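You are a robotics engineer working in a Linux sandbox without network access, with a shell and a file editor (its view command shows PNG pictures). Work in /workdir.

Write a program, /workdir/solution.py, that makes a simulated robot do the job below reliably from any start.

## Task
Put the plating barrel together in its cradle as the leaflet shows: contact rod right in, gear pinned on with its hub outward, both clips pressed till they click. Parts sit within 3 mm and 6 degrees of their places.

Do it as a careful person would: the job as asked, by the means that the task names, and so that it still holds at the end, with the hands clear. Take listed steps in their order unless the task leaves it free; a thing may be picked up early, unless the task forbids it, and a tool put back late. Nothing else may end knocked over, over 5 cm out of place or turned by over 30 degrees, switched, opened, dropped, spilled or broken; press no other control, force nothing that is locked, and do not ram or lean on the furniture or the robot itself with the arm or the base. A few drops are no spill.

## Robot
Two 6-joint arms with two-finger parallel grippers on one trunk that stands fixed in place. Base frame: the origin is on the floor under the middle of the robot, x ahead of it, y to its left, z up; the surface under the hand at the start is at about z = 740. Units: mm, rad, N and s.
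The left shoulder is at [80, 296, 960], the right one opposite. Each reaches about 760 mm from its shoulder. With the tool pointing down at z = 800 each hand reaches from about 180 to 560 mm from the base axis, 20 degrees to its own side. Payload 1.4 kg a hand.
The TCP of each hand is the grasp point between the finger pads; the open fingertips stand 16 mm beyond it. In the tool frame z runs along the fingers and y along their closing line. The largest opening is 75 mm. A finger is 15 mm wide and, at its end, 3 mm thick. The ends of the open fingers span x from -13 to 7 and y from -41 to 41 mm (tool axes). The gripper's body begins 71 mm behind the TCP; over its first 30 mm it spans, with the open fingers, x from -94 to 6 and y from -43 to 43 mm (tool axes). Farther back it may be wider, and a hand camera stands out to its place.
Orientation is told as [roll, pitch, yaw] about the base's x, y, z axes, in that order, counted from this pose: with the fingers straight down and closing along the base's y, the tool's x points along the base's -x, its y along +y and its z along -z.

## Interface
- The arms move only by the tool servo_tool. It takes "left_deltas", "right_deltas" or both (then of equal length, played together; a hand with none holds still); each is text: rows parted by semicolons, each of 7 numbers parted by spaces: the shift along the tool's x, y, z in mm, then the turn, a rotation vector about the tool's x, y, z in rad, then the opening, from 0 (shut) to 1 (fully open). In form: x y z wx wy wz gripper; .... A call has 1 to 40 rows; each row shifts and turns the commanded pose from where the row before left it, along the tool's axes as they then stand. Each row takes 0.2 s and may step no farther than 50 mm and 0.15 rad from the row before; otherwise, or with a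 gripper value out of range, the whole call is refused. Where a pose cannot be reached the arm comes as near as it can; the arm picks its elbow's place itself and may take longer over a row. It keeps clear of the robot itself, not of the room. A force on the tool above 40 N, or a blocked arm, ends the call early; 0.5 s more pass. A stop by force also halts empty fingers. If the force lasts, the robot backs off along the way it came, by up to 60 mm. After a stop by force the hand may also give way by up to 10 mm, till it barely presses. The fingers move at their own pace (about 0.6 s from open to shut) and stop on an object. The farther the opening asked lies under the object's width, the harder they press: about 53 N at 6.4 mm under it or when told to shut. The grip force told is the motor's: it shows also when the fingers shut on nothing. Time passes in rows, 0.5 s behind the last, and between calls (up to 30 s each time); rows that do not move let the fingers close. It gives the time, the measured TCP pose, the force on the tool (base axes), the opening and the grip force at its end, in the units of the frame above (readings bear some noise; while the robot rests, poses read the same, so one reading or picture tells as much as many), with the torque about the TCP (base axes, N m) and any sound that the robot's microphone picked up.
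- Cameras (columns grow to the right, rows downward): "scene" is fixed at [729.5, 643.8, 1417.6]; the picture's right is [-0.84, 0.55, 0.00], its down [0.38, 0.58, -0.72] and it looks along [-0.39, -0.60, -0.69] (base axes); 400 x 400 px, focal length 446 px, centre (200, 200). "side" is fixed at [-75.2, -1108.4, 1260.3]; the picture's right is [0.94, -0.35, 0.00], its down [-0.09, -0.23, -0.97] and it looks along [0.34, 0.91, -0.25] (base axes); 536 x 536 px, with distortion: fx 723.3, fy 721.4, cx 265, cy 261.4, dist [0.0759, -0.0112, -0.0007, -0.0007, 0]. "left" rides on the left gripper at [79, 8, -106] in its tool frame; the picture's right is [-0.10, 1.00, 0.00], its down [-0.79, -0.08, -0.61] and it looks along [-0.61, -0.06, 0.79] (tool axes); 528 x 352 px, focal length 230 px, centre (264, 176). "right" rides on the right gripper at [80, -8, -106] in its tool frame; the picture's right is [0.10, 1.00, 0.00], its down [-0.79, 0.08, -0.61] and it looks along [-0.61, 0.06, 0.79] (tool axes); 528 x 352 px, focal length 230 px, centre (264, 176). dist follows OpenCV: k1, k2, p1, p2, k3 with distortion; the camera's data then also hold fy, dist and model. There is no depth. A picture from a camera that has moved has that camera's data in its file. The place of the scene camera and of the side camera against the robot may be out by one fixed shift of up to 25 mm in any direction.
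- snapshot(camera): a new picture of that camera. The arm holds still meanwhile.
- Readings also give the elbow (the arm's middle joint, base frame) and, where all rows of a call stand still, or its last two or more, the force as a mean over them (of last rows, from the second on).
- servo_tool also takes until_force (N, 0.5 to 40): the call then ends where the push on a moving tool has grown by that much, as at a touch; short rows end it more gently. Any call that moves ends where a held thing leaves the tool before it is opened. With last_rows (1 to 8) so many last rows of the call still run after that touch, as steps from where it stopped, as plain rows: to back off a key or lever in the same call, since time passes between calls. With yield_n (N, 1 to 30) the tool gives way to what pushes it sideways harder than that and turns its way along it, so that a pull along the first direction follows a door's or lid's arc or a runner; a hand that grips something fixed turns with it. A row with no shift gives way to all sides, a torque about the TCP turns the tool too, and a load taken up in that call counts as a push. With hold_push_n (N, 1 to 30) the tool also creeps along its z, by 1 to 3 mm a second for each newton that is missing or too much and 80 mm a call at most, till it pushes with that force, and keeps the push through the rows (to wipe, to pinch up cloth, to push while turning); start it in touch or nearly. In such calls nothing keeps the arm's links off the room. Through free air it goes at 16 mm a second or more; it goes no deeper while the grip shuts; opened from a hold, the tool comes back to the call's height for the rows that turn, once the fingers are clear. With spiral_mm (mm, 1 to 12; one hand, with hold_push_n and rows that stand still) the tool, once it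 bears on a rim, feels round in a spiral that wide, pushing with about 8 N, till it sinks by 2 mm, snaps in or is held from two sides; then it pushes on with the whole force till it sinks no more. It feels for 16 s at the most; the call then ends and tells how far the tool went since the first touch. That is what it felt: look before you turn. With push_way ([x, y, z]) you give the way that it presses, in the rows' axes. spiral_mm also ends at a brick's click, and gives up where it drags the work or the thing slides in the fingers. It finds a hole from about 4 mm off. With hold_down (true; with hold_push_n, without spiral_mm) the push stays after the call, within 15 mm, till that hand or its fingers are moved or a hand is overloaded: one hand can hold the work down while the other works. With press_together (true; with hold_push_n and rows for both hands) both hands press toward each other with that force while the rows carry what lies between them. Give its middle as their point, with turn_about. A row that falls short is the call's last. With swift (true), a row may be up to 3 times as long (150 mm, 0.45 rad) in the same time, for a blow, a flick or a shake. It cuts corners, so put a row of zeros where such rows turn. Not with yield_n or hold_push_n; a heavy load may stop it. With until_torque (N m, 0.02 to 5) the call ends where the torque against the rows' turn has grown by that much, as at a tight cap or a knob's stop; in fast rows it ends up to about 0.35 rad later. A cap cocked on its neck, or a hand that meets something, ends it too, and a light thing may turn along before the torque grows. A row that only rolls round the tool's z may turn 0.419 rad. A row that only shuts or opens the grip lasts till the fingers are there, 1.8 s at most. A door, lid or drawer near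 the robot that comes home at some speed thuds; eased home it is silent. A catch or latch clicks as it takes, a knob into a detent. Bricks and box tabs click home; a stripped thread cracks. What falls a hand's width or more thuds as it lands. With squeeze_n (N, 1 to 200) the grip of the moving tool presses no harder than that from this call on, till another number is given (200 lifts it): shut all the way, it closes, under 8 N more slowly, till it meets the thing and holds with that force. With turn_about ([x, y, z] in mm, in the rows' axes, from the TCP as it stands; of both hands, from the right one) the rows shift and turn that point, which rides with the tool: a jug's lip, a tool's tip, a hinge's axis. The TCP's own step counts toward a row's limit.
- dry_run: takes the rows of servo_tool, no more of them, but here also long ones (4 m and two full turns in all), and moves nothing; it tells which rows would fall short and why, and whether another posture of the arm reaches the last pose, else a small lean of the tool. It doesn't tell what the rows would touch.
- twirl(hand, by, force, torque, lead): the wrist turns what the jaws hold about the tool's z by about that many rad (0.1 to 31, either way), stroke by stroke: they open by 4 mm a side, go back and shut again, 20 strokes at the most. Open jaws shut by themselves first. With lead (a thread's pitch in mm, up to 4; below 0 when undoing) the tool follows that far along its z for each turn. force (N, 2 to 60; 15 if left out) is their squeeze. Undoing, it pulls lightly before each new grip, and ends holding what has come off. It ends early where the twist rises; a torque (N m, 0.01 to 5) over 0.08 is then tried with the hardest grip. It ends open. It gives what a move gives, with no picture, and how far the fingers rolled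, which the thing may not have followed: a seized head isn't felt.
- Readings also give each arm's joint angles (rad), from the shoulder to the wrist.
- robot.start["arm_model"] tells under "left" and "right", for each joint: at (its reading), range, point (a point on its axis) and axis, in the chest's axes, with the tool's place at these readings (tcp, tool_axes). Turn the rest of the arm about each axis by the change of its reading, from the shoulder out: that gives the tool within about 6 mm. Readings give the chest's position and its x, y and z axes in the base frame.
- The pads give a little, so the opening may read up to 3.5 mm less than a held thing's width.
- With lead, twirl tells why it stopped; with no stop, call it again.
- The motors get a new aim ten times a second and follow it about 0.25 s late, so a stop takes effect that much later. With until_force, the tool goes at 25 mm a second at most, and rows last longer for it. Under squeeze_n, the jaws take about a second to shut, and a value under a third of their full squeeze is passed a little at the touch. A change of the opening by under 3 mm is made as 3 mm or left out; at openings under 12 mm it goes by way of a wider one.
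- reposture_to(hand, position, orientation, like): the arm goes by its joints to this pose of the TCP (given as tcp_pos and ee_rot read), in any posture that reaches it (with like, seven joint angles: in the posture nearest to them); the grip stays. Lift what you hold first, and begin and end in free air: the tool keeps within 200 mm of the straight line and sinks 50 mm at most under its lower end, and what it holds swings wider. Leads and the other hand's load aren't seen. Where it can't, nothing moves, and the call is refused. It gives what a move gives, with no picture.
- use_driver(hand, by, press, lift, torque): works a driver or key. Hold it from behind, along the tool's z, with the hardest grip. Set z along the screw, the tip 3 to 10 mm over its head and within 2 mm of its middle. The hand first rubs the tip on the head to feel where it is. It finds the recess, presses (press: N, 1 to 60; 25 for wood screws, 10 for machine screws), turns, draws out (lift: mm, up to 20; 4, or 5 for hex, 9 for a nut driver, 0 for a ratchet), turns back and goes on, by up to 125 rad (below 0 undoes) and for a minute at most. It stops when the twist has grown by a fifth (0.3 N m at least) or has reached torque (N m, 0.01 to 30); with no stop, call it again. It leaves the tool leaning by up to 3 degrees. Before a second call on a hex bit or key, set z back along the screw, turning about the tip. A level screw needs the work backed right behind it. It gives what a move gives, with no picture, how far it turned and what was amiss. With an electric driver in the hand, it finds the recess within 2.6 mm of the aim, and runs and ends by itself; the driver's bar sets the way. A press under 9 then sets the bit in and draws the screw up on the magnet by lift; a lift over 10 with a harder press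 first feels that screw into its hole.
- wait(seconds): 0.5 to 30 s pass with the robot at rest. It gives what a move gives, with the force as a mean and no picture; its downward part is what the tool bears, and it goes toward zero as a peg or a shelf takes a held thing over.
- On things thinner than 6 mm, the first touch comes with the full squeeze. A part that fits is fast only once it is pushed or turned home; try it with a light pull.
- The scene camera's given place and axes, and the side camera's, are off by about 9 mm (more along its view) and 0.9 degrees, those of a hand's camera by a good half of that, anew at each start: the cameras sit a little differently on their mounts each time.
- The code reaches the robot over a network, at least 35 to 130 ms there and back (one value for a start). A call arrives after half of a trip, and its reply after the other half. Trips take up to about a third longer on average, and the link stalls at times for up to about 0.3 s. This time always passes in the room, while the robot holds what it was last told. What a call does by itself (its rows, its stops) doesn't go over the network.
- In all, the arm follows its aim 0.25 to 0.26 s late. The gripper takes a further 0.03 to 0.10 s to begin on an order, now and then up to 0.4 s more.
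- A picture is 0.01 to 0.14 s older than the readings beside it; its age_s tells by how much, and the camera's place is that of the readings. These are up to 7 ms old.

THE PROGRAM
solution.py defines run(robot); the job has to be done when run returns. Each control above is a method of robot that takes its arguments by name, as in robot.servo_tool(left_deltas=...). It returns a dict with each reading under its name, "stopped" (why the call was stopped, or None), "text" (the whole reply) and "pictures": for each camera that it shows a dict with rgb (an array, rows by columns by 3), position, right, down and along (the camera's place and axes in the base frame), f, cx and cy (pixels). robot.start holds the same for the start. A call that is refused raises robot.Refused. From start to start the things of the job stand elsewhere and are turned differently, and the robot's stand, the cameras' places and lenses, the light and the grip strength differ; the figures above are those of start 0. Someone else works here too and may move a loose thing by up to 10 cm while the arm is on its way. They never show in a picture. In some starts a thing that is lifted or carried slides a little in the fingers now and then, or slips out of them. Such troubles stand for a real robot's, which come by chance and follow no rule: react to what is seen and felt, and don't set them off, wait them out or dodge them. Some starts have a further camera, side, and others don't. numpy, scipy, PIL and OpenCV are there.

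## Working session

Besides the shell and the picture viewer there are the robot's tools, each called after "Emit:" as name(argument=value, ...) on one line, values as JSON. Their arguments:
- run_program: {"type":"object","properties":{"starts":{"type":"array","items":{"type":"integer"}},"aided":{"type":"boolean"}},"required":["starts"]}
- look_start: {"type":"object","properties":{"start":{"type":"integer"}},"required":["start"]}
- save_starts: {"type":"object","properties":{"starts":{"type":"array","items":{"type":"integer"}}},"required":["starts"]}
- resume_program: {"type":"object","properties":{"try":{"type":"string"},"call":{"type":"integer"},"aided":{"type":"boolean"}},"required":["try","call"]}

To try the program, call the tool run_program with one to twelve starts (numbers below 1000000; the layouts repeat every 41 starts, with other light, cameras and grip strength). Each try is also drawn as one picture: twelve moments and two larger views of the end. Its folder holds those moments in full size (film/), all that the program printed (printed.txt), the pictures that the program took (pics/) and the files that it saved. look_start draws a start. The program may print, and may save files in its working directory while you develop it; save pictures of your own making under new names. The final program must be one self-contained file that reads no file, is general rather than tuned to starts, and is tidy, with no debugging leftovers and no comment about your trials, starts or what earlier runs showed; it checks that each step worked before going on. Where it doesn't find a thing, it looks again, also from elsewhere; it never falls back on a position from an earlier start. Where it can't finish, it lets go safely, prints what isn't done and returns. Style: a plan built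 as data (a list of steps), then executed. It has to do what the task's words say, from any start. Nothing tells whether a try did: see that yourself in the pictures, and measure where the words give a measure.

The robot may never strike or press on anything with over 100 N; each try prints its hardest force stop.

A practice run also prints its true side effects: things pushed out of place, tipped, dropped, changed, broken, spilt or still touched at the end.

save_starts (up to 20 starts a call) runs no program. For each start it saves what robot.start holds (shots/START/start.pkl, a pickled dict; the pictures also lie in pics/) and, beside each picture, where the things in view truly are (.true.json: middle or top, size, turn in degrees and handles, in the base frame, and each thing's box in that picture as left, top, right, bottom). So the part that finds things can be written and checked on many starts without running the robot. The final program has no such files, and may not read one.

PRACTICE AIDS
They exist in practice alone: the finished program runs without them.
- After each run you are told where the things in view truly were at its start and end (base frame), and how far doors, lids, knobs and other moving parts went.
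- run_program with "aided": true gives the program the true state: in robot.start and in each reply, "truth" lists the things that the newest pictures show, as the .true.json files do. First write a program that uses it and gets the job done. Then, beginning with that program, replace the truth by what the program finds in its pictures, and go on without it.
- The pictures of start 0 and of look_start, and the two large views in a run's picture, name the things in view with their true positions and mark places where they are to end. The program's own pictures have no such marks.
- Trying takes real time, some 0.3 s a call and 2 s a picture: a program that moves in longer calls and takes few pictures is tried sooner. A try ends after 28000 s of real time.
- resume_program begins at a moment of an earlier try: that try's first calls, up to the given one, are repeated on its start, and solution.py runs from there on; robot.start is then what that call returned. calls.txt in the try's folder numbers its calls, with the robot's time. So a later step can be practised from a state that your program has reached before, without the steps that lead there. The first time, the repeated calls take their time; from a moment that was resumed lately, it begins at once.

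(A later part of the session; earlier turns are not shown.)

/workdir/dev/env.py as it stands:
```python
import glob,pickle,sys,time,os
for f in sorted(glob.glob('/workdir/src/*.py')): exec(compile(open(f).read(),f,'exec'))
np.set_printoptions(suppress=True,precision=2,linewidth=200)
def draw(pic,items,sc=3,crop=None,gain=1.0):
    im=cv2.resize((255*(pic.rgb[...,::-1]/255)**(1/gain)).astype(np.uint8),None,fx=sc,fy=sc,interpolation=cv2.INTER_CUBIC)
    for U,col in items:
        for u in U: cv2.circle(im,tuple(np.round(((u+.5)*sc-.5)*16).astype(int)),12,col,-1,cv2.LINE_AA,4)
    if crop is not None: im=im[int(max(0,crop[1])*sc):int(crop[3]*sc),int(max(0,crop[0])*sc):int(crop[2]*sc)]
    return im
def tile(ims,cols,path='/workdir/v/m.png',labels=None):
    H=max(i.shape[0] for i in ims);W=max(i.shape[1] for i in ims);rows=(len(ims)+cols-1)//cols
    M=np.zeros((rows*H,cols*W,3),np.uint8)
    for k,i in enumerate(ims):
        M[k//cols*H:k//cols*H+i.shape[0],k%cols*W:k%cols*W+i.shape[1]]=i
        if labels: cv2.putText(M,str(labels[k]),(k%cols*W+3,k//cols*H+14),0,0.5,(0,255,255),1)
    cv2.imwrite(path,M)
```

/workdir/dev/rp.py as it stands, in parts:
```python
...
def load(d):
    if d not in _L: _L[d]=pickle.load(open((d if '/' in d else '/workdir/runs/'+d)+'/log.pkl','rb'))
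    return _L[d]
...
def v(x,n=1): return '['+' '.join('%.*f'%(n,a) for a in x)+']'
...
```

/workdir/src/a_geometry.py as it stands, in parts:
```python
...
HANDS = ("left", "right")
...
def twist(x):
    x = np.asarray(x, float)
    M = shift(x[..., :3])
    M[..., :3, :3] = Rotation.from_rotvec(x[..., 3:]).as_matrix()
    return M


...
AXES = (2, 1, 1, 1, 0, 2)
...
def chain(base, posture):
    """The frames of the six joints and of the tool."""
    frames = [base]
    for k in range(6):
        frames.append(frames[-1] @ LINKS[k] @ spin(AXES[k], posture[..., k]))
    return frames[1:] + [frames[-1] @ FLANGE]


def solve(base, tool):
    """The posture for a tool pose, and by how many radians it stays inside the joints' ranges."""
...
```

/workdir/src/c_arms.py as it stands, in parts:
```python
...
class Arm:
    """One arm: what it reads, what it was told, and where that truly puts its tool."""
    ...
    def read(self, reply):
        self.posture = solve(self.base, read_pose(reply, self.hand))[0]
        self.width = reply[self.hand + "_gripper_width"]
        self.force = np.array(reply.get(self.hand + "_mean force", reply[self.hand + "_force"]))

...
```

```bash
cd /workdir; grep -v " drum " runs/013_start35/trace.txt | tail -n +9 | cut -c1-260
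```

```text
 43  132s locate baffle 0.54 [-120 130 -22] [0.6 1.  0.6]
 43  132s choose left direct merit 2.2 width 4 lean 24 spot cpu 28
 45  138s  pregrasp q 0.52 [0.8 -0.5 -0.0][0.2 0.0 -0.0] [-0.2  1.5  0.5]
 52  145s  lower -0.3 miss [0.7 -0.8 0.3] F [-0 0 2]
 53  146s  grip 0 -> 3.0
 55  148s  held 0.56 tip [0.0 0.0 0.0] turn [0.0 0.0 0.0] w 3.0
 57  152s  held 0.52 tip [0.0 0.0 0.0] turn [0.0 0.0 0.0] w 3.0
 62  171s  watch 0.62/98[-0.7 -0.7 0.3] 0.62/97[0.1 -1.0 0.3] tip [0.2 -0.1 -0.3] turn [-0.1 -0.3 0.6]
103  213s  slide 92:92.9[-0.1 0.5]F-1 90:90.7[-0.3 0.7]F1 88:89.1[0.2 0.4]F1 86:87.8[0.2 0.5]F1 84:85.9[0.5 0.0]F2 82:83.8[-0.3 -3.8]F-1 80:83.5[-0.0 -3.2]F0 76:79.3[-1.3 -0.9]F2 72:75.5[-0.8 0.3]F3 .. 4:6.4[0.1 1.5]F2 2:4.7[0.1 1.2]F2 -0:2.2[0.1 1.5]F2 -2:0.6
105  216s  grip 10 -> 10.0
109  230s inspect -0.5 q 0.50 [-1.8 0.4 -0.5] [-0.2 0.6 -0.1] [([0.0, 0.0, 4.0], -97.0, 90)]
109  230s STEP 1 contact rod right in
112  244s locate contact rod 0.47 [98 172 -53] [-0.4 -2.5 -0.5]
112  244s choose left direct merit 2.1 width 18 lean 30 spot cpu 32
115  255s  pregrasp q 0.44 [1.0 -2.0 0.4][0.2 0.5 -0.1] [ 0.5 -4.4 -0.2]
122  262s  lower -0.5 miss [-0.1 -0.2 0.5] F [0 0 1]
123  264s  grip 0 -> 17.0
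125  266s  held 0.57 tip [2.6 0.1 2.2] turn [-0.4 1.5 0.1] w 17.0
127  269s  held 0.74 tip [1.8 -0.2 0.5] turn [0.3 0.8 -0.0] w 17.0
132  288s  watch 0.66/98[-0.9 0.0 0.4] 0.54/47[-0.3 0.0 1.0] tip [-0.1 0.0 5.3] turn [-2.8 -0.2 -0.3]
182  336s  slide 140:139.5[-0.6 -0.8]F1 138:137.7[-1.8 0.9]F1 136:136.1[-0.9 0.5]F1 134:134.0[-0.7 0.6]F0 132:131.4[-0.7 0.9]F-0 130:130.1[-0.6 0.3]F1 128:127.3[-0.7 0.5]F1 124:124.1[-0.8 -0.2]F1 120:120.2[-0.7 0.4]F1 .. 0:3.0[1.0 0.4]F2 -2:1.3[-0.1 0.2]F2 -4:
184  339s  grip 24 -> 24.0
187  345s inspect 4.3 q 0.39 [0.1 4.3 -0.2] [-0.1 0.3 -0.3] [([0.0, 45.0, 0.0], -128.0, 90)]
187  345s press
202  366s  slide 8:8.5[0.3 -0.7]F2 6:6.2[1.0 -0.8]F2 4:3.6[1.3 0.2]F2 2:1.7[0.6 -0.1]F2 0:-0.1[0.6 0.2]F1 -2:-1.2[0.1 0.1]F4 -4:-2.0[0.3 -0.0]F7 -6:-2.3[0.0 0.1]F9 -8:-3.2[0.1 -0.0]F12 -8:-3.6[0.3 0.1]F14
205  373s inspect 2.2 q 0.43 [-0.6 2.2 -0.7] [-0.3 -0.3 -0.4] [([1.0, 43.0, 0.0], -7.0, 90)]
205  373s press
221  392s  slide 6:7.1[0.1 0.3]F2 4:4.9[0.3 1.0]F2 2:2.1[0.2 1.3]F2 0:0.4[-0.4 0.6]F2 -2:-1.4[-0.5 1.1]F4 -4:-2.2[-0.4 1.0]F6 -6:-2.9[-0.4 1.2]F10 -8:-3.6[-0.4 1.1]F13 -8:-3.8[-0.5 1.1]F14
224  397s inspect 0.1 q 0.48 [0.2 0.1 -0.7] [-3.9 -2.2 -1.5] [([0.0, 43.0, 0.0], -15.0, 90)]
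224  397s STEP 2 gear onto the shaft, hub outward
227  409s locate gear 0.71 [-116 -134 -60] [-1.   1.3 -0.5]
227  409s choose right direct merit 1.8 width 26 lean 42 spot cpu 41
229  420s  pregrasp q 0.74 [0.6 -0.9 -0.4][-0.1 -0.2 0.2] [ 0.   1.4 -0.9]
236  427s  lower 0.6 miss [-0.2 0.2 -0.6] F [-0 -0 3]
237  428s  grip 0 -> 24.5
239  430s  held 0.76 tip [0.6 0.2 0.1] turn [-0.0 0.0 0.5] w 24.5
242  442s  held 0.57 tip [0.2 0.1 -0.2] turn [-0.1 0.3 -0.1] w 24.5
267  466s  slide 37:36.5[-0.2 0.5]F2 35:34.9[0.9 1.5]F2 33:33.5[0.6 1.2]F2 31:31.9[0.1 0.5]F4 29:28.7[-0.6 0.5]F1 27:27.3[-0.6 0.5]F1 25:25.7[-0.3 0.5]F1 21:21.3[-0.4 0.6]F1 17:17.0[-0.5 0.2]F1 .. 1:1.3[-1.1 0.6]F0 -1:-0.1[-1.6 0.8]F1 -3:-1.9[-1.1 0.6]F3 -5:-2
269  468s  grip 31 -> 31.2
272  472s inspect 0.5 q 0.43 [-0.2 -0.5 -0.1] [0.5 -0.2 -0.1] [([1.0, -93.0, 0.0], 0.0, 90)]
272  472s STEP 3 pin through the shaft
274  476s locate pin 0.56 [97 -45 -62] [-1.   0.6  0.4]
274  476s choose right detour merit -0.0 width 23 lean 24 spot cpu 49
276  489s  pregrasp q 0.58 [-0.1 0.3 -0.0][0.0 -0.0 0.0] [-1.2  0.9  0.5]
283  497s  lower -0.9 miss [-1.5 -0.0 0.9] F [-7 -3 2]
284  498s  grip 0 -> 11.0
286  500s  held 0.17 tip [0.0 0.0 0.0] turn [0.0 0.0 0.0] w 11.0
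294  517s  lower 0.8 miss [0.0 -0.2 -0.8] F [0 0 1]
296  519s  grip 22 -> 22.0
299  524s locate pin 0.60 [-137 -125 -62] [0.1 1.3 0.4]
299  524s choose right direct merit 0.3 width 13 lean -18 spot cpu 57
301  533s  pregrasp q 0.47 [0.2 -1.1 0.3][0.1 0.0 0.0] [-0.4  0.3  0.3]
308  541s  lower 0.4 miss [-0.2 0.5 -0.4] F [-2 -0 2]
309  542s  grip 0 -> 11.8
311  544s  held 0.67 tip [0.8 0.1 -1.3] turn [-0.1 -0.7 0.4] w 11.8
313  553s  held 0.56 tip [-0.8 -0.1 1.8] turn [0.0 -0.6 -0.0] w 11.8
336  576s  slide 25:25.0[-0.5 -0.1]F2 23:22.1[-0.5 -1.4]F2 21:21.2[0.3 -1.4]F2 19:19.8[1.0 -1.3]F2 17:16.5[0.7 -1.3]F2 15:14.7[0.7 -1.5]F2 13:12.5[0.6 -2.1]F3 9:8.2[0.6 -1.7]F3 5:4.1[0.7 -2.0]F3 3:1.9[0.8 -1.7]F2 1:0.4[0.6 -2.0]F2 -1:-0.1[1.4 -0.8]F3 -3:-0.6[2
338  578s  grip 19 -> 18.8
341  586s inspect 0.6 q 0.48 [-0.0 0.1 0.6] [0.3 -0.3 0.0] [([2.0, -110.0, 5.0], -167.0, 0)]
341  586s STEP 4 door onto the collar
344  598s locate door 0.50 [-153 28 -56] [-1.   2.4 -1. ]
344  598s choose right direct merit 1.8 width 12 lean 18 spot cpu 63
348  618s  pregrasp q 0.50 [0.5 -3.3 -0.5][-0.4 0.1 0.3] [-0.3 -0.8 -1.5]
355  626s  lower 0.9 miss [-0.3 -0.4 -0.9] F [0 -0 2]
356  627s  grip 0 -> 11.2
358  629s  held 0.33 tip [0.1 0.3 -0.0] turn [-0.2 -1.1 0.6] w 11.2
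360  633s  held 0.40 tip [-0.3 0.3 5.7] turn [-0.3 -0.9 -0.1] w 11.0
376  649s  slide 9:8.9[0.5 -0.6]F1 7:8.5[0.6 0.6]F0 5:4.5[-0.6 0.0]F1 3:3.3[0.1 -0.2]F-0 1:1.2[0.1 0.0]F0 -1:0.3[0.7 0.8]F0 -3:-0.9[0.6 1.6]F8
378  652s  grip 18 -> 18.0
381  658s inspect -0.5 q 0.44 [0.0 0.1 -0.5] [0.8 0.9 0.7] [([2.0, 1.0, 59.0], -90.0, 0)]
381  658s STEP 5 clip at the gear's end
383  666s locate clip 0.40 [-41 -193 -52] [-2.   2.4  0.8]
383  666s choose right direct merit 1.8 width 16 lean 11 spot cpu 67
385  674s  pregrasp q 0.39 [-1.1 0.3 -0.2][0.3 -0.2 0.2] [-1.5  1.3  0.7]
392  682s  lower 0.7 miss [0.5 -0.0 -0.7] F [-1 -0 2]
393  683s  grip 0 -> 17.0
395  685s  held 0.44 tip [0.4 0.1 0.1] turn [-0.2 -0.2 0.1] w 17.0
397  689s  held 0.44 tip [0.3 0.1 -0.2] turn [-0.3 1.6 -0.0] w 17.0
423  715s  slide 16:17.8[-0.0 -0.1]F1 14:13.5[-1.1 -0.3]F1 12:12.5[0.1 0.3]F1 10:10.0[-0.0 -0.3]F1 8:7.2[-0.6 -0.1]F1 6:6.7[-0.1 0.7]F0 4:3.0[-0.8 0.8]F1 2:2.5[-0.8 0.8]F1 0:1.7[-0.9 0.9]F8 .. -6:0.5[-0.5 0.9]F9 -8:-0.5[-0.7 0.2]F12 -10:-0.9[-0.6 -0.1]F18 -12:
425  718s  grip 24 -> 24.0
428  722s inspect 2.2 q 0.46 [-0.5 0.5 2.2] [-1.6 0.9 0.3] [([1.0, -45.0, 59.0], -90.0, 0), ([41.0, -255.0, -53.0], -94.0, 0)]
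428  722s press
446  742s  slide 6:6.2[0.0 0.4]F2 4:5.2[-0.2 0.2]F1 2:2.3[-0.2 0.0]F1 0:0.8[-0.2 -0.6]F0 -2:0.1[-0.2 -0.6]F6 -4:-0.5[-0.3 -0.6]F8 -6:-0.8[-0.4 -0.5]F10 -8:-1.0[-0.5 -0.5]F11 -10:-1.4[-0.4 -0.6]F8 -12:-2.4[-0.5 -0.9]F12 -13:-2.7[-0.5 -1.0]F13
449  747s inspect 1.7 q 0.46 [-0.3 0.8 1.7] [-1.6 1.2 0.1] [([1.0, -45.0, 59.0], -90.0, 0), ([41.0, -255.0, -53.0], -94.0, 0)]
449  747s press
467  768s  slide 6:3.8[-0.8 -0.4]F1 4:1.8[-1.7 -0.9]F1 2:0.5[-0.9 -1.1]F3 -0:0.0[-0.7 -1.1]F6 -2:-0.3[-0.6 -1.3]F7 -4:-0.7[-0.6 -1.3]F10 -6:-1.3[-0.9 -1.5]F12 -8:-1.8[-0.6 -1.7]F11 -10:-2.2[-0.9 -1.6]F15 -12:-2.7[-0.6 -2.0]F18 -13:-2.8[-1.0 -1.4]F18
470  773s inspect 1.9 q 0.38 [-0.5 -0.1 1.9] [-0.3 -0.2 -0.6] [([1.0, -45.0, 59.0], -90.0, 0), ([41.0, -255.0, -53.0], -94.0, 0)]
470  773s press
487  792s  slide 6:7.7[-0.0 -0.2]F2 4:3.6[-0.3 0.0]F1 2:1.8[0.6 0.3]F2 -0:-0.0[0.1 0.1]F5 -2:-0.5[0.1 -0.1]F7 -4:-1.2[0.2 -0.1]F10 -6:-1.5[0.2 -0.2]F12 -8:-1.9[0.3 -0.1]F14 -10:-2.3[0.3 -0.1]F16 -12:-2.8[-0.2 0.3]F19 -13:-3.1[-0.1 -0.0]F20
490  797s inspect 1.3 q 0.46 [-0.6 1.0 1.3] [-1.5 0.4 0.4] [([1.0, -45.0, 59.0], -90.0, 0), ([41.0, -255.0, -53.0], -94.0, 0)]
490  797s STEP 6 clip at the rod's end
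492  801s locate clip 0.40 [43 -254 -53] [ 0.2  0.3 -0.4]
492  801s choose right direct merit 1.3 width 16 lean 30 spot cpu 75
494  806s  pregrasp q 0.43 [0.4 2.1 0.9][0.5 0.4 -0.7] [-0.4 -1.8  0.5]
501  814s  lower 1.6 miss [0.6 -0.1 -1.6] F [-2 0 2]
502  815s  grip 0 -> 17.0
504  817s  held 0.48 tip [-0.6 0.5 0.5] turn [-0.6 1.4 0.2] w 17.0
506  822s  held 0.46 tip [0.0 -0.0 -0.0] turn [-0.4 0.2 -0.0] w 17.0
518  834s  slide 16:20.9[1.9 1.6]F-1
522  838s  slide 19:19.7[-3.3 -2.2]F1 17:20.7[-1.2 -0.8]F-2
527  843s  slide 19:21.4[-1.7 -1.9]F1 17:20.1[-1.1 -0.5]F-2 15:19.2[-0.4 0.7]F-1
545  860s  slide 17:19.2[-1.2 -0.9]F-0 15:17.1[-1.0 -0.6]F1 13:15.0[0.1 -1.0]F0 11:13.8[-0.2 -0.3]F2 9:12.4[0.7 -0.4]F2 7:10.4[0.8 0.6]F-1 5:9.6[1.5 0.5]F2 3:7.9[1.8 0.7]F2 1:5.3[1.9 -0.0]F0 .. -5:2.2[2.2 0.0]F4 -7:1.1[0.8 2.2]F10 -9:0.5[0.7 2.5]F13 -11:0.3[0.
547  864s  grip 24 -> 24.0
551  876s inspect 2.1 q 0.39 [-0.2 -0.3 2.1] [0.4 0.7 -0.4] [([1.0, -45.0, 59.0], -90.0, 0), ([1.0, 49.0, 60.0], -90.0, 12)]
551  876s press
569  896s  slide 6:5.5[-1.1 0.2]F-0 4:4.0[-2.5 0.8]F1 2:2.5[-2.4 1.5]F3 0:1.7[-2.5 1.4]F5 -2:1.2[-2.3 1.9]F7 -4:0.9[-2.3 1.3]F8 -6:0.5[-2.0 1.7]F7 -8:0.1[-2.7 1.8]F14 -10:-0.4[-2.8 1.6]F14 -12:-6.2[2.2 -4.9]F2 -13:-9.7[2.2 -7.2]F2
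572  900s inspect 0.4 q 0.22 [0.7 1.4 0.4] [-0.9 0.4 0.0] [([1.0, -44.0, 59.0], -90.0, 0), ([1.0, 54.0, 61.0], -90.0, 20)]
```

View /workdir/v/m.png

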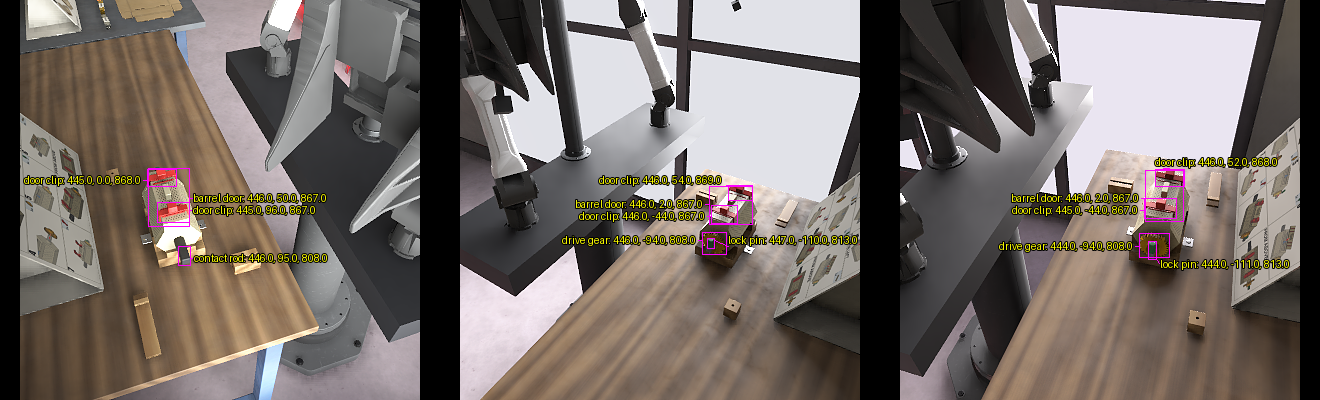

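```bash
cd /workdir; cat > dev/told.py <<'E'
exec(open('/workdir/dev/rp.py').read())
def track(d):
    """per servo call: hand, commanded postures of all rows, reading after, reply"""
    L=load(d);arms={h:Arm(h,L['start']) for h in HANDS};P={h:chain(a.base,a.told)[-1] for h,a in arms.items()};out=[]
    for i,(n,kw,r) in enumerate(L['log']):
        if n!='servo_tool': continue
        for h in HANDS:
            if h+'_deltas' in kw:
                rows=np.array([[float(x) for x in row.split()] for row in kw[h+'_deltas'].split(';')]);Q=[]
                for row in rows: P[h]=P[h]@twist(row[:6]);Q.append(solve(arms[h].base,P[h])[0])
                arms[h].read(r);out.append((i,h,np.array(Q),arms[h].posture,r))
                if r['stopped']: P[h]=chain(arms[h].base,arms[h].posture)[-1]
    return out,arms
if __name__=='__main__':
    T,arms=track(sys.argv[1]);pq=None
    for i,h,Q,q,r in T:
        if int(sys.argv[2])<=i<=int(sys.argv[3]):
            A=chain(arms[h].base,Q[-1])[-1];B=chain(arms[h].base,q)[-1]
            print(i,h[0],len(Q),'cmd step',v(1000*(Q[-1]-pq[0]),0) if pq else '','moved',v(1000*(q-pq[1]),0) if pq else '','told-read',v(1000*(Q[-1]-q),0),v(A[:3,3]-B[:3,3]),'F',v(r[h+'_force'],0))
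        pq=(Q[-1],q)
    print(v(q,2))
E
export OMP_NUM_THREADS=1; python dev/told.py 013_start2 524 548; python dev/told.py 013_start8 64 100
```

```text
524 r 9 cmd step [16 -41 198 -160 16 47] moved [16 -67 269 -184 19 45] told-read [-1 -27 49 -31 8 15] [-1.1 -0.8 0.3] F [8 5 2]
526 r 4 cmd step [-12 -57 187 -160 25 -9] moved [-10 -52 176 -144 25 0] told-read [-4 -32 60 -46 7 5] [-0.5 -1.4 0.2] F [7 5 1]
528 r 3 cmd step [0 5 -8 -3 -6 -13] moved [0 -3 8 -15 0 -2] told-read [-3 -23 43 -34 1 -6] [0.0 -1.8 0.2] F [-1 -1 -1]
529 r 2 cmd step [-2 -10 19 -14 1 -2] moved [-3 -1 0 -1 2 0] told-read [-3 -33 62 -47 -0 -8] [-0.9 -2.2 0.0] F [7 6 1]
530 r 2 cmd step [-0 -11 20 -15 -0 -3] moved [1 -16 31 -16 -1 -3] told-read [-3 -28 51 -45 0 -8] [0.7 -1.3 0.6] F [5 5 2]
531 r 2 cmd step [-1 0 -1 -4 0 -1] moved [-1 -1 -2 -10 -0 -1] told-read [-3 -26 52 -39 1 -9] [-0.7 -2.4 -0.8] F [5 4 1]
532 r 2 cmd step [-0 -5 2 -6 0 -1] moved [-0 -4 2 -8 -1 -3] told-read [-3 -27 52 -37 2 -8] [-1.2 -2.5 -0.4] F [4 3 1]
533 r 2 cmd step [0 -0 8 -8 -0 -0] moved [1 1 1 0 1 -2] told-read [-4 -28 59 -45 1 -5] [-0.5 -2.6 -1.7] F [5 5 1]
534 r 2 cmd step [1 1 -33 32 -0 -1] moved [-0 -3 -26 8 -0 -0] told-read [-3 -25 51 -20 1 -7] [-4.0 -4.6 -2.5] F [-3 -3 -2]
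535 r 2 cmd step [0 -13 4 1 0 0] moved [0 -8 5 8 0 -2] told-read [-2 -29 51 -27 2 -5] [-2.7 -3.4 0.3] F [5 5 1]
536 r 2 cmd step [0 -1 21 -20 -0 -0] moved [-1 2 11 -3 1 0] told-read [-2 -32 61 -44 1 -5] [-1.6 -2.1 -0.5] F [6 4 1]
537 r 3 cmd step [-3 7 -62 57 1 3] moved [-2 -5 -50 28 -1 -1] told-read [-3 -20 48 -15 2 -1] [-4.2 -4.7 -4.2] F [-5 -2 -1]
538 r 2 cmd step [0 -2 5 14 1 2] moved [-1 3 -8 23 1 3] told-read [-2 -25 61 -24 1 -2] [-4.9 -4.9 -5.1] F [2 0 0]
539 r 2 cmd step [0 -2 31 -29 -0 -0] moved [0 3 34 -9 -1 -2] told-read [-2 -30 58 -44 2 -0] [-0.9 -1.7 -0.8] F [4 5 1]
540 r 3 cmd step [1 -6 -42 47 -0 -1] moved [1 -9 -25 17 -1 -1] told-read [-2 -26 41 -13 2 -0] [-3.5 -3.5 1.2] F [1 1 -3]
541 r 2 cmd step [1 4 -4 6 0 1] moved [0 -2 -10 9 1 0] told-read [-1 -20 46 -16 2 0] [-4.1 -3.8 -3.6] F [-5 -3 -2]
542 r 2 cmd step [0 -3 32 -30 -0 -0] moved [1 4 21 -1 -2 1] told-read [-2 -26 57 -45 3 -0] [-0.7 -1.0 -2.0] F [4 3 1]
543 r 3 cmd step [1 19 -90 70 -0 -1] moved [1 17 -91 46 2 -0] told-read [-2 -24 58 -21 1 -1] [-4.5 -4.6 -4.7] F [-7 -5 -1]
544 r 2 cmd step [-0 4 -5 9 -0 1] moved [-0 -5 13 1 -1 -1] told-read [-2 -15 40 -12 2 1] [-3.4 -3.5 -4.0] F [-5 -4 -2]
545 r 2 cmd step [0 -4 35 -31 -0 -0] moved [-1 7 23 -3 1 2] told-read [-1 -27 52 -41 1 -1] [-0.4 -0.7 -0.5] F [5 4 1]
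546 r 3 cmd step [-5 2 -56 55 1 5] moved [-5 -3 -55 34 0 1] told-read [-1 -21 51 -19 2 2] [-3.9 -3.5 -4.0] F [-5 -2 -3]
547 r 2 cmd step [1 9 -13 8 0 2] moved [1 3 -5 5 0 -0] told-read [-1 -15 43 -15 2 4] [-3.2 -3.3 -5.0] F [-3 -2 -0]
548 r 2 cmd step [0 -5 37 -32 -0 -0] moved [-1 -0 37 -15 1 1] told-read [-0 -20 43 -32 1 3] [-0.6 -0.6 -1.7] F [3 4 1]
[0.42 -0.35 -0.11 -0.95 0.03 -0.01]
64 l 4 cmd step [-148 831 -90 206 58 83] moved [-140 837 -94 226 61 99] told-read [3 -9 9 -15 -10 -10] [1.2 -0.6 2.1] F [4 -3 1]
65 l 2 cmd step [1 -1 -3 -2 -4 -4] moved [2 -3 0 -2 -4 -5] told-read [2 -7 5 -15 -10 -8] [1.7 -1.5 2.2] F [4 -4 0]
66 l 2 cmd step [0 -0 -1 -3 -2 -1] moved [1 -3 4 -10 -4 -1] told-read [2 -4 1 -8 -9 -8] [1.2 -1.2 2.1] F [5 -4 2]
68 l 3 cmd step [4 -0 4 -5 1 1] moved [4 -0 8 -8 -1 -0] told-read [2 -4 -3 -5 -7 -7] [1.5 -1.1 3.0] F [4 -3 1]
69 l 2 cmd step [0 -2 -0 1 -0 -1] moved [1 -5 2 2 -0 -1] told-read [1 -1 -5 -5 -7 -8] [1.9 -1.6 2.4] F [4 -3 1]
70 l 2 cmd step [-0 1 7 -8 0 0] moved [-2 2 2 -3 -0 -0] told-read [3 -2 1 -10 -7 -8] [2.1 -0.7 1.4] F [3 -2 2]
71 l 2 cmd step [1 1 7 -8 -0 -1] moved [2 -1 11 -10 -1 -2] told-read [2 0 -4 -7 -6 -7] [2.3 -1.5 1.7] F [4 -3 1]
72 l 2 cmd step [-1 2 5 -7 0 1] moved [1 2 2 -4 0 1] told-read [-0 1 -2 -10 -6 -7] [1.9 -2.2 0.9] F [0 -1 0]
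73 l 2 cmd step [-0 1 7 -8 0 0] moved [1 -0 7 -10 -2 -1] told-read [-1 1 -2 -8 -4 -6] [1.6 -2.0 0.6] F [2 -2 1]
74 l 2 cmd step [-0 1 7 -8 0 0] moved [-1 -0 4 -6 -0 -1] told-read [-0 3 0 -10 -3 -4] [1.5 -1.7 -0.6] F [2 -1 1]
75 l 14 cmd step [-33 40 -61 91 202 486] moved [-34 37 -56 81 183 471] told-read [0 5 -4 0 16 11] [2.3 1.3 -0.6] F [-5 4 -1]
76 l 2 cmd step [-0 1 7 -8 0 0] moved [-3 2 -0 1 4 3] told-read [3 3 3 -8 11 8] [2.7 1.7 -1.7] F [-2 1 0]
77 l 2 cmd step [-0 2 14 -15 0 0] moved [1 2 10 -8 3 0] told-read [2 3 6 -15 9 8] [2.8 0.5 -2.1] F [-1 0 1]
78 l 14 cmd step [33 -45 42 -67 -202 -486] moved [34 -33 44 -74 -182 -463] told-read [1 -9 4 -8 -11 -16] [0.5 -1.1 3.0] F [2 -2 -1]
79 l 2 cmd step [-1 -5 11 -7 -2 -3] moved [-0 -2 5 -2 -5 -10] told-read [0 -11 10 -14 -8 -10] [0.4 -1.1 2.6] F [4 -3 1]
80 l 14 cmd step [-33 41 -50 79 202 486] moved [-30 29 -46 71 179 465] told-read [-2 1 5 -6 15 12] [0.8 0.8 -1.4] F [-4 4 -2]
81 l 2 cmd step [-0 2 13 -15 0 0] moved [-3 1 13 -5 10 4] told-read [1 1 6 -16 5 8] [2.4 -0.5 -1.5] F [1 0 2]
82 l 2 cmd step [-0 2 13 -15 0 0] moved [0 1 9 -13 0 1] told-read [1 2 10 -18 5 7] [1.9 -0.3 -2.9] F [-1 1 2]
83 l 2 cmd step [1 2 -40 38 -0 -1] moved [1 4 -32 27 -1 1] told-read [1 -0 2 -7 6 5] [1.7 0.3 0.0] F [-5 3 -2]
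84 l 2 cmd step [2 2 1 -1 5 4] moved [1 0 -1 1 1 3] told-read [2 1 4 -9 10 6] [2.3 1.3 -1.0] F [0 0 1]
85 l 2 cmd step [-0 3 23 -26 0 0] moved [2 0 28 -26 6 5] told-read [0 4 -1 -9 3 1] [2.1 -0.7 -1.0] F [2 -1 4]
86 l 2 cmd step [-0 2 13 -15 0 0] moved [-2 -2 7 -7 1 0] told-read [2 8 5 -17 2 1] [2.6 -0.5 -4.1] F [1 -2 10]
87 l 3 cmd step [-3 -9 -28 38 1 3] moved [-2 2 -20 17 -2 -1] told-read [1 -2 -4 4 5 5] [0.7 0.9 2.1] F [-2 1 -2]
88 l 2 cmd step [-0 -1 5 -1 3 4] moved [1 -4 9 -3 1 2] told-read [-0 0 -8 6 7 7] [1.1 0.1 2.2] F [5 -3 1]
89 l 2 cmd step [-0 3 23 -26 0 0] moved [-2 -3 22 -23 2 2] told-read [1 7 -8 3 5 5] [1.6 0.3 -0.6] F [2 -1 1]
90 l 2 cmd step [-0 2 13 -15 0 0] moved [0 -0 15 -17 -1 -1] told-read [0 9 -10 5 7 6] [1.6 0.2 -1.1] F [1 -1 0]
91 l 2 cmd step [-0 2 12 -15 0 0] moved [-1 7 -1 -0 5 3] told-read [2 4 4 -10 2 3] [1.5 0.2 -2.5] F [-1 -0 2]
92 l 2 cmd step [5 -6 -26 31 -2 -5] moved [6 -2 -20 20 -3 -3] told-read [1 0 -3 2 3 1] [0.7 0.5 0.7] F [-2 2 -2]
93 l 2 cmd step [-1 2 1 -0 1 1] moved [0 -1 1 -0 -0 -0] told-read [-0 3 -3 2 4 2] [0.6 0.3 -0.3] F [0 -1 -0]
94 l 2 cmd step [-0 4 22 -26 0 0] moved [-1 2 18 -19 -0 1] told-read [1 5 1 -5 5 2] [1.3 0.6 -2.0] F [-1 -1 1]
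95 l 2 cmd step [-0 3 12 -15 0 0] moved [-0 -0 18 -20 -1 -0] told-read [1 7 -4 -0 6 2] [1.6 0.6 -1.7] F [0 -1 2]
96 l 2 cmd step [-0 3 12 -15 0 0] moved [2 1 16 -18 -1 1] told-read [-1 9 -9 3 7 1] [1.4 -0.1 -1.2] F [-1 -0 2]
97 l 2 cmd step [-0 3 12 -14 0 0] moved [1 3 6 -9 -0 -1] told-read [-2 9 -3 -2 7 2] [1.0 -0.3 -2.7] F [-0 -2 1]
98 l 2 cmd step [-3 1 -39 38 1 3] moved [-2 3 -28 29 -0 0] told-read [-3 7 -13 7 9 5] [1.3 -1.1 0.9] F [-5 4 -2]
99 l 2 cmd step [-2 6 -5 2 3 3] moved [-3 8 -14 13 1 1] told-read [-3 4 -5 -3 11 7] [1.9 -1.1 0.0] F [-4 4 -1]
100 l 2 cmd step [-0 5 21 -25 0 0] moved [-1 3 12 -14 3 3] told-read [-2 6 3 -15 8 4] [2.2 -1.2 -2.6] F [-1 0 1]
[0.44 -0.34 -0.10 -0.96 0.00 -0.01]
```

```bash
cd /workdir; cat > /tmp/a.py <<'E'
__name__='x';exec(open('/workdir/dev/told.py').read())
for d in ('013_start8','013_start35','013_start2'):
  T,arms=track(d)
  for hand in HANDS:
    X=[];Y=[];S=[]
    for i,h,Q,q,r in T:
        if h!=hand or q[2]+np.arctan2(245,60)<0.8 or len(Q)>3: continue
        fr=chain(arms[h].base,q);p=fr[-1][:3,3];F=np.array(r[h+'_force']);M=np.array(r[h+'_torque'])
        tau=np.array([fr[k][:3,AXES[k]]@(M+np.cross(p-fr[k][:3,3],F)/1000) for k in range(6)])
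        X.append(Q[-1]-q);Y.append(-tau);S.append(np.linalg.norm(F))
    X=np.array(X);Y=np.array(Y);o=''
    for k in range(6):
        a,b=np.polyfit(X[:,k],Y[:,k],1);c=np.corrcoef(X[:,k],Y[:,k])[0,1];o+=' | K %.0f b %.2f r %.2f sd %.1f t %.2f'%(a,b,c,1000*X[:,k].std(),Y[:,k].std())
    print(d[4:],hand[0],len(X),o)
E
export OMP_NUM_THREADS=1; python /tmp/a.py; python dev/told.py 013_start35 402 424
```

```text
start8 l 347  | K 95 b 0.11 r 0.55 sd 4.2 t 0.72 | K 69 b 0.49 r 0.37 sd 7.1 t 1.34 | K 42 b 0.51 r 0.23 sd 7.1 t 1.29 | K -17 b 0.02 r -0.21 sd 9.0 t 0.73 | K 11 b -0.02 r 0.57 sd 9.3 t 0.18 | K 1 b -0.01 r 0.07 sd 7.8 t 0.11
start8 r 93  | K 117 b 0.11 r 0.48 sd 3.0 t 0.74 | K 185 b -0.74 r 0.55 sd 4.3 t 1.46 | K 26 b 0.60 r 0.13 sd 6.8 t 1.33 | K 2 b 0.09 r 0.03 sd 9.3 t 0.74 | K 7 b -0.01 r 0.35 sd 7.2 t 0.15 | K 1 b -0.00 r 0.06 sd 9.0 t 0.14
start35 l 126  | K 153 b -0.05 r 0.43 sd 3.3 t 1.15 | K 42 b 0.05 r 0.38 sd 8.3 t 0.91 | K 40 b -0.27 r 0.37 sd 10.4 t 1.12 | K -6 b -0.13 r -0.06 sd 7.5 t 0.72 | K 21 b -0.15 r 0.70 sd 8.4 t 0.25 | K -0 b -0.03 r -0.00 sd 8.1 t 0.12
start35 r 156  | K 69 b -0.06 r 0.29 sd 2.4 t 0.57 | K 239 b 0.19 r 0.81 sd 8.0 t 2.35 | K -28 b 0.71 r -0.13 sd 7.2 t 1.56 | K 16 b 0.25 r 0.18 sd 8.0 t 0.70 | K 17 b -0.00 r 0.56 sd 8.2 t 0.25 | K 3 b 0.03 r 0.18 sd 7.0 t 0.12
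start2 l 148  | K 23 b -0.31 r 0.08 sd 2.7 t 0.76 | K 27 b 0.15 r 0.14 sd 4.3 t 0.85 | K 20 b 0.15 r 0.10 sd 5.7 t 1.19 | K 1 b 0.01 r 0.01 sd 9.0 t 0.81 | K 13 b -0.01 r 0.54 sd 8.0 t 0.20 | K 6 b -0.03 r 0.45 sd 7.2 t 0.10
start2 r 296  | K 43 b 0.26 r 0.34 sd 3.6 t 0.45 | K 1 b 0.63 r 0.01 sd 12.3 t 1.32 | K 27 b -0.09 r 0.43 sd 19.2 t 1.23 | K -17 b -0.13 r -0.33 sd 14.9 t 0.77 | K 4 b 0.01 r 0.16 sd 7.0 t 0.16 | K 4 b -0.05 r 0.32 sd 10.0 t 0.12
403 r 3 cmd step [-3 3 2 -4 -1 -5] moved [-1 3 -2 3 1 -0] told-read [-3 6 -12 -1 9 3] [2.2 1.7 0.5] F [4 2 0]
404 r 2 cmd step [-2 -2 8 -4 0 -1] moved [-4 0 3 -1 2 1] told-read [-0 4 -7 -4 7 1] [1.5 2.3 0.2] F [2 3 1]
405 r 2 cmd step [1 -1 4 -2 -0 -2] moved [-0 -1 3 -2 -0 -2] told-read [1 4 -6 -4 7 0] [1.1 2.6 -0.1] F [3 2 0]
406 r 2 cmd step [1 -0 2 -1 -0 -1] moved [2 -0 3 -1 1 1] told-read [0 4 -7 -5 5 -2] [1.6 2.3 0.1] F [3 1 1]
407 r 2 cmd step [0 -0 8 -8 -0 -0] moved [-1 1 1 -2 0 1] told-read [1 3 -0 -11 5 -2] [1.3 2.6 -1.3] F [-0 1 1]
408 r 2 cmd step [0 0 7 -8 -1 -2] moved [1 -1 19 -15 -1 -1] told-read [0 5 -12 -4 5 -3] [2.3 2.7 0.9] F [2 2 1]
409 r 2 cmd step [0 0 8 -8 -0 -0] moved [-0 1 3 -8 -1 -0] told-read [0 4 -7 -3 5 -3] [1.2 2.3 0.0] F [3 2 1]
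410 r 2 cmd step [0 0 8 -8 -0 -0] moved [-1 -2 13 -11 0 1] told-read [1 6 -13 0 5 -4] [1.4 2.8 0.5] F [4 2 1]
411 r 2 cmd step [0 0 7 -8 -0 -0] moved [1 3 6 -6 -1 -1] told-read [-0 4 -12 -1 6 -3] [1.9 2.6 1.2] F [3 1 1]
412 r 2 cmd step [0 0 7 -8 -0 -0] moved [1 -1 5 -8 -1 -2] told-read [-1 6 -9 -1 7 -1] [1.5 1.8 -0.3] F [-0 1 0]
413 r 2 cmd step [0 0 7 -8 -0 -0] moved [-0 -0 16 -14 4 3] told-read [-1 7 -18 5 3 -4] [2.2 1.8 1.5] F [4 2 1]
414 r 2 cmd step [0 1 7 -8 -0 -0] moved [1 2 -1 1 -2 -1] told-read [-1 6 -9 -3 5 -3] [2.2 1.8 -0.1] F [2 1 1]
415 r 2 cmd step [0 1 7 -8 -0 -0] moved [-0 -2 8 -7 1 -0] told-read [-1 8 -10 -4 4 -3] [2.2 1.7 -1.2] F [4 2 8]
416 r 2 cmd step [0 1 7 -7 -0 -0] moved [1 -5 10 -9 -2 -2] told-read [-2 14 -13 -2 5 -1] [2.3 1.7 -2.9] F [4 2 10]
417 r 2 cmd step [0 1 7 -7 -0 -0] moved [-0 -3 6 -5 1 2] told-read [-1 17 -13 -4 4 -3] [2.4 1.8 -4.4] F [2 2 11]
418 r 2 cmd step [0 1 7 -7 -0 -0] moved [-1 2 -1 -1 -0 -0] told-read [-1 17 -5 -11 4 -3] [2.0 1.9 -6.0] F [-5 -2 9]
419 r 2 cmd step [0 1 6 -7 -0 -0] moved [-1 -2 7 -5 -1 1] told-read [0 19 -6 -14 5 -3] [2.2 2.6 -7.0] F [-0 -1 12]
420 r 2 cmd step [0 1 6 -7 -0 -0] moved [-1 -3 7 -6 -0 -1] told-read [1 23 -6 -15 5 -3] [2.1 3.0 -8.6] F [2 2 18]
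421 r 2 cmd step [0 1 6 -7 -0 -0] moved [-0 1 0 -1 -0 -1] told-read [1 23 -0 -21 5 -2] [1.9 3.1 -10.2] F [1 1 18]
422 r 2 cmd step [0 0 1 -1 -0 -0] moved [1 2 -2 1 -2 -1] told-read [0 22 3 -23 7 -2] [1.9 3.0 -10.3] F [-3 -1 17]
423 r 2 cmd step [-0 -22 -3 23 -7 2] moved [-3 -6 3 -1 2 2] told-read [3 6 -3 1 -2 -2] [-0.6 0.9 -2.0] F [3 4 8]
424 r 2 cmd step [0 0 0 0 0 0] moved [1 -1 -2 2 2 1] told-read [2 7 -1 -1 -4 -3] [-0.3 0.2 -2.9] F [-0 -1 -0]
[0.45 -0.34 -0.09 -0.95 0.01 0.01]
```

```bash
cd /workdir; export OMP_NUM_THREADS=1; python dev/ov.py 013_start8 292 294 296 298 305 379 w330 c3
```

```text
(no output)
```

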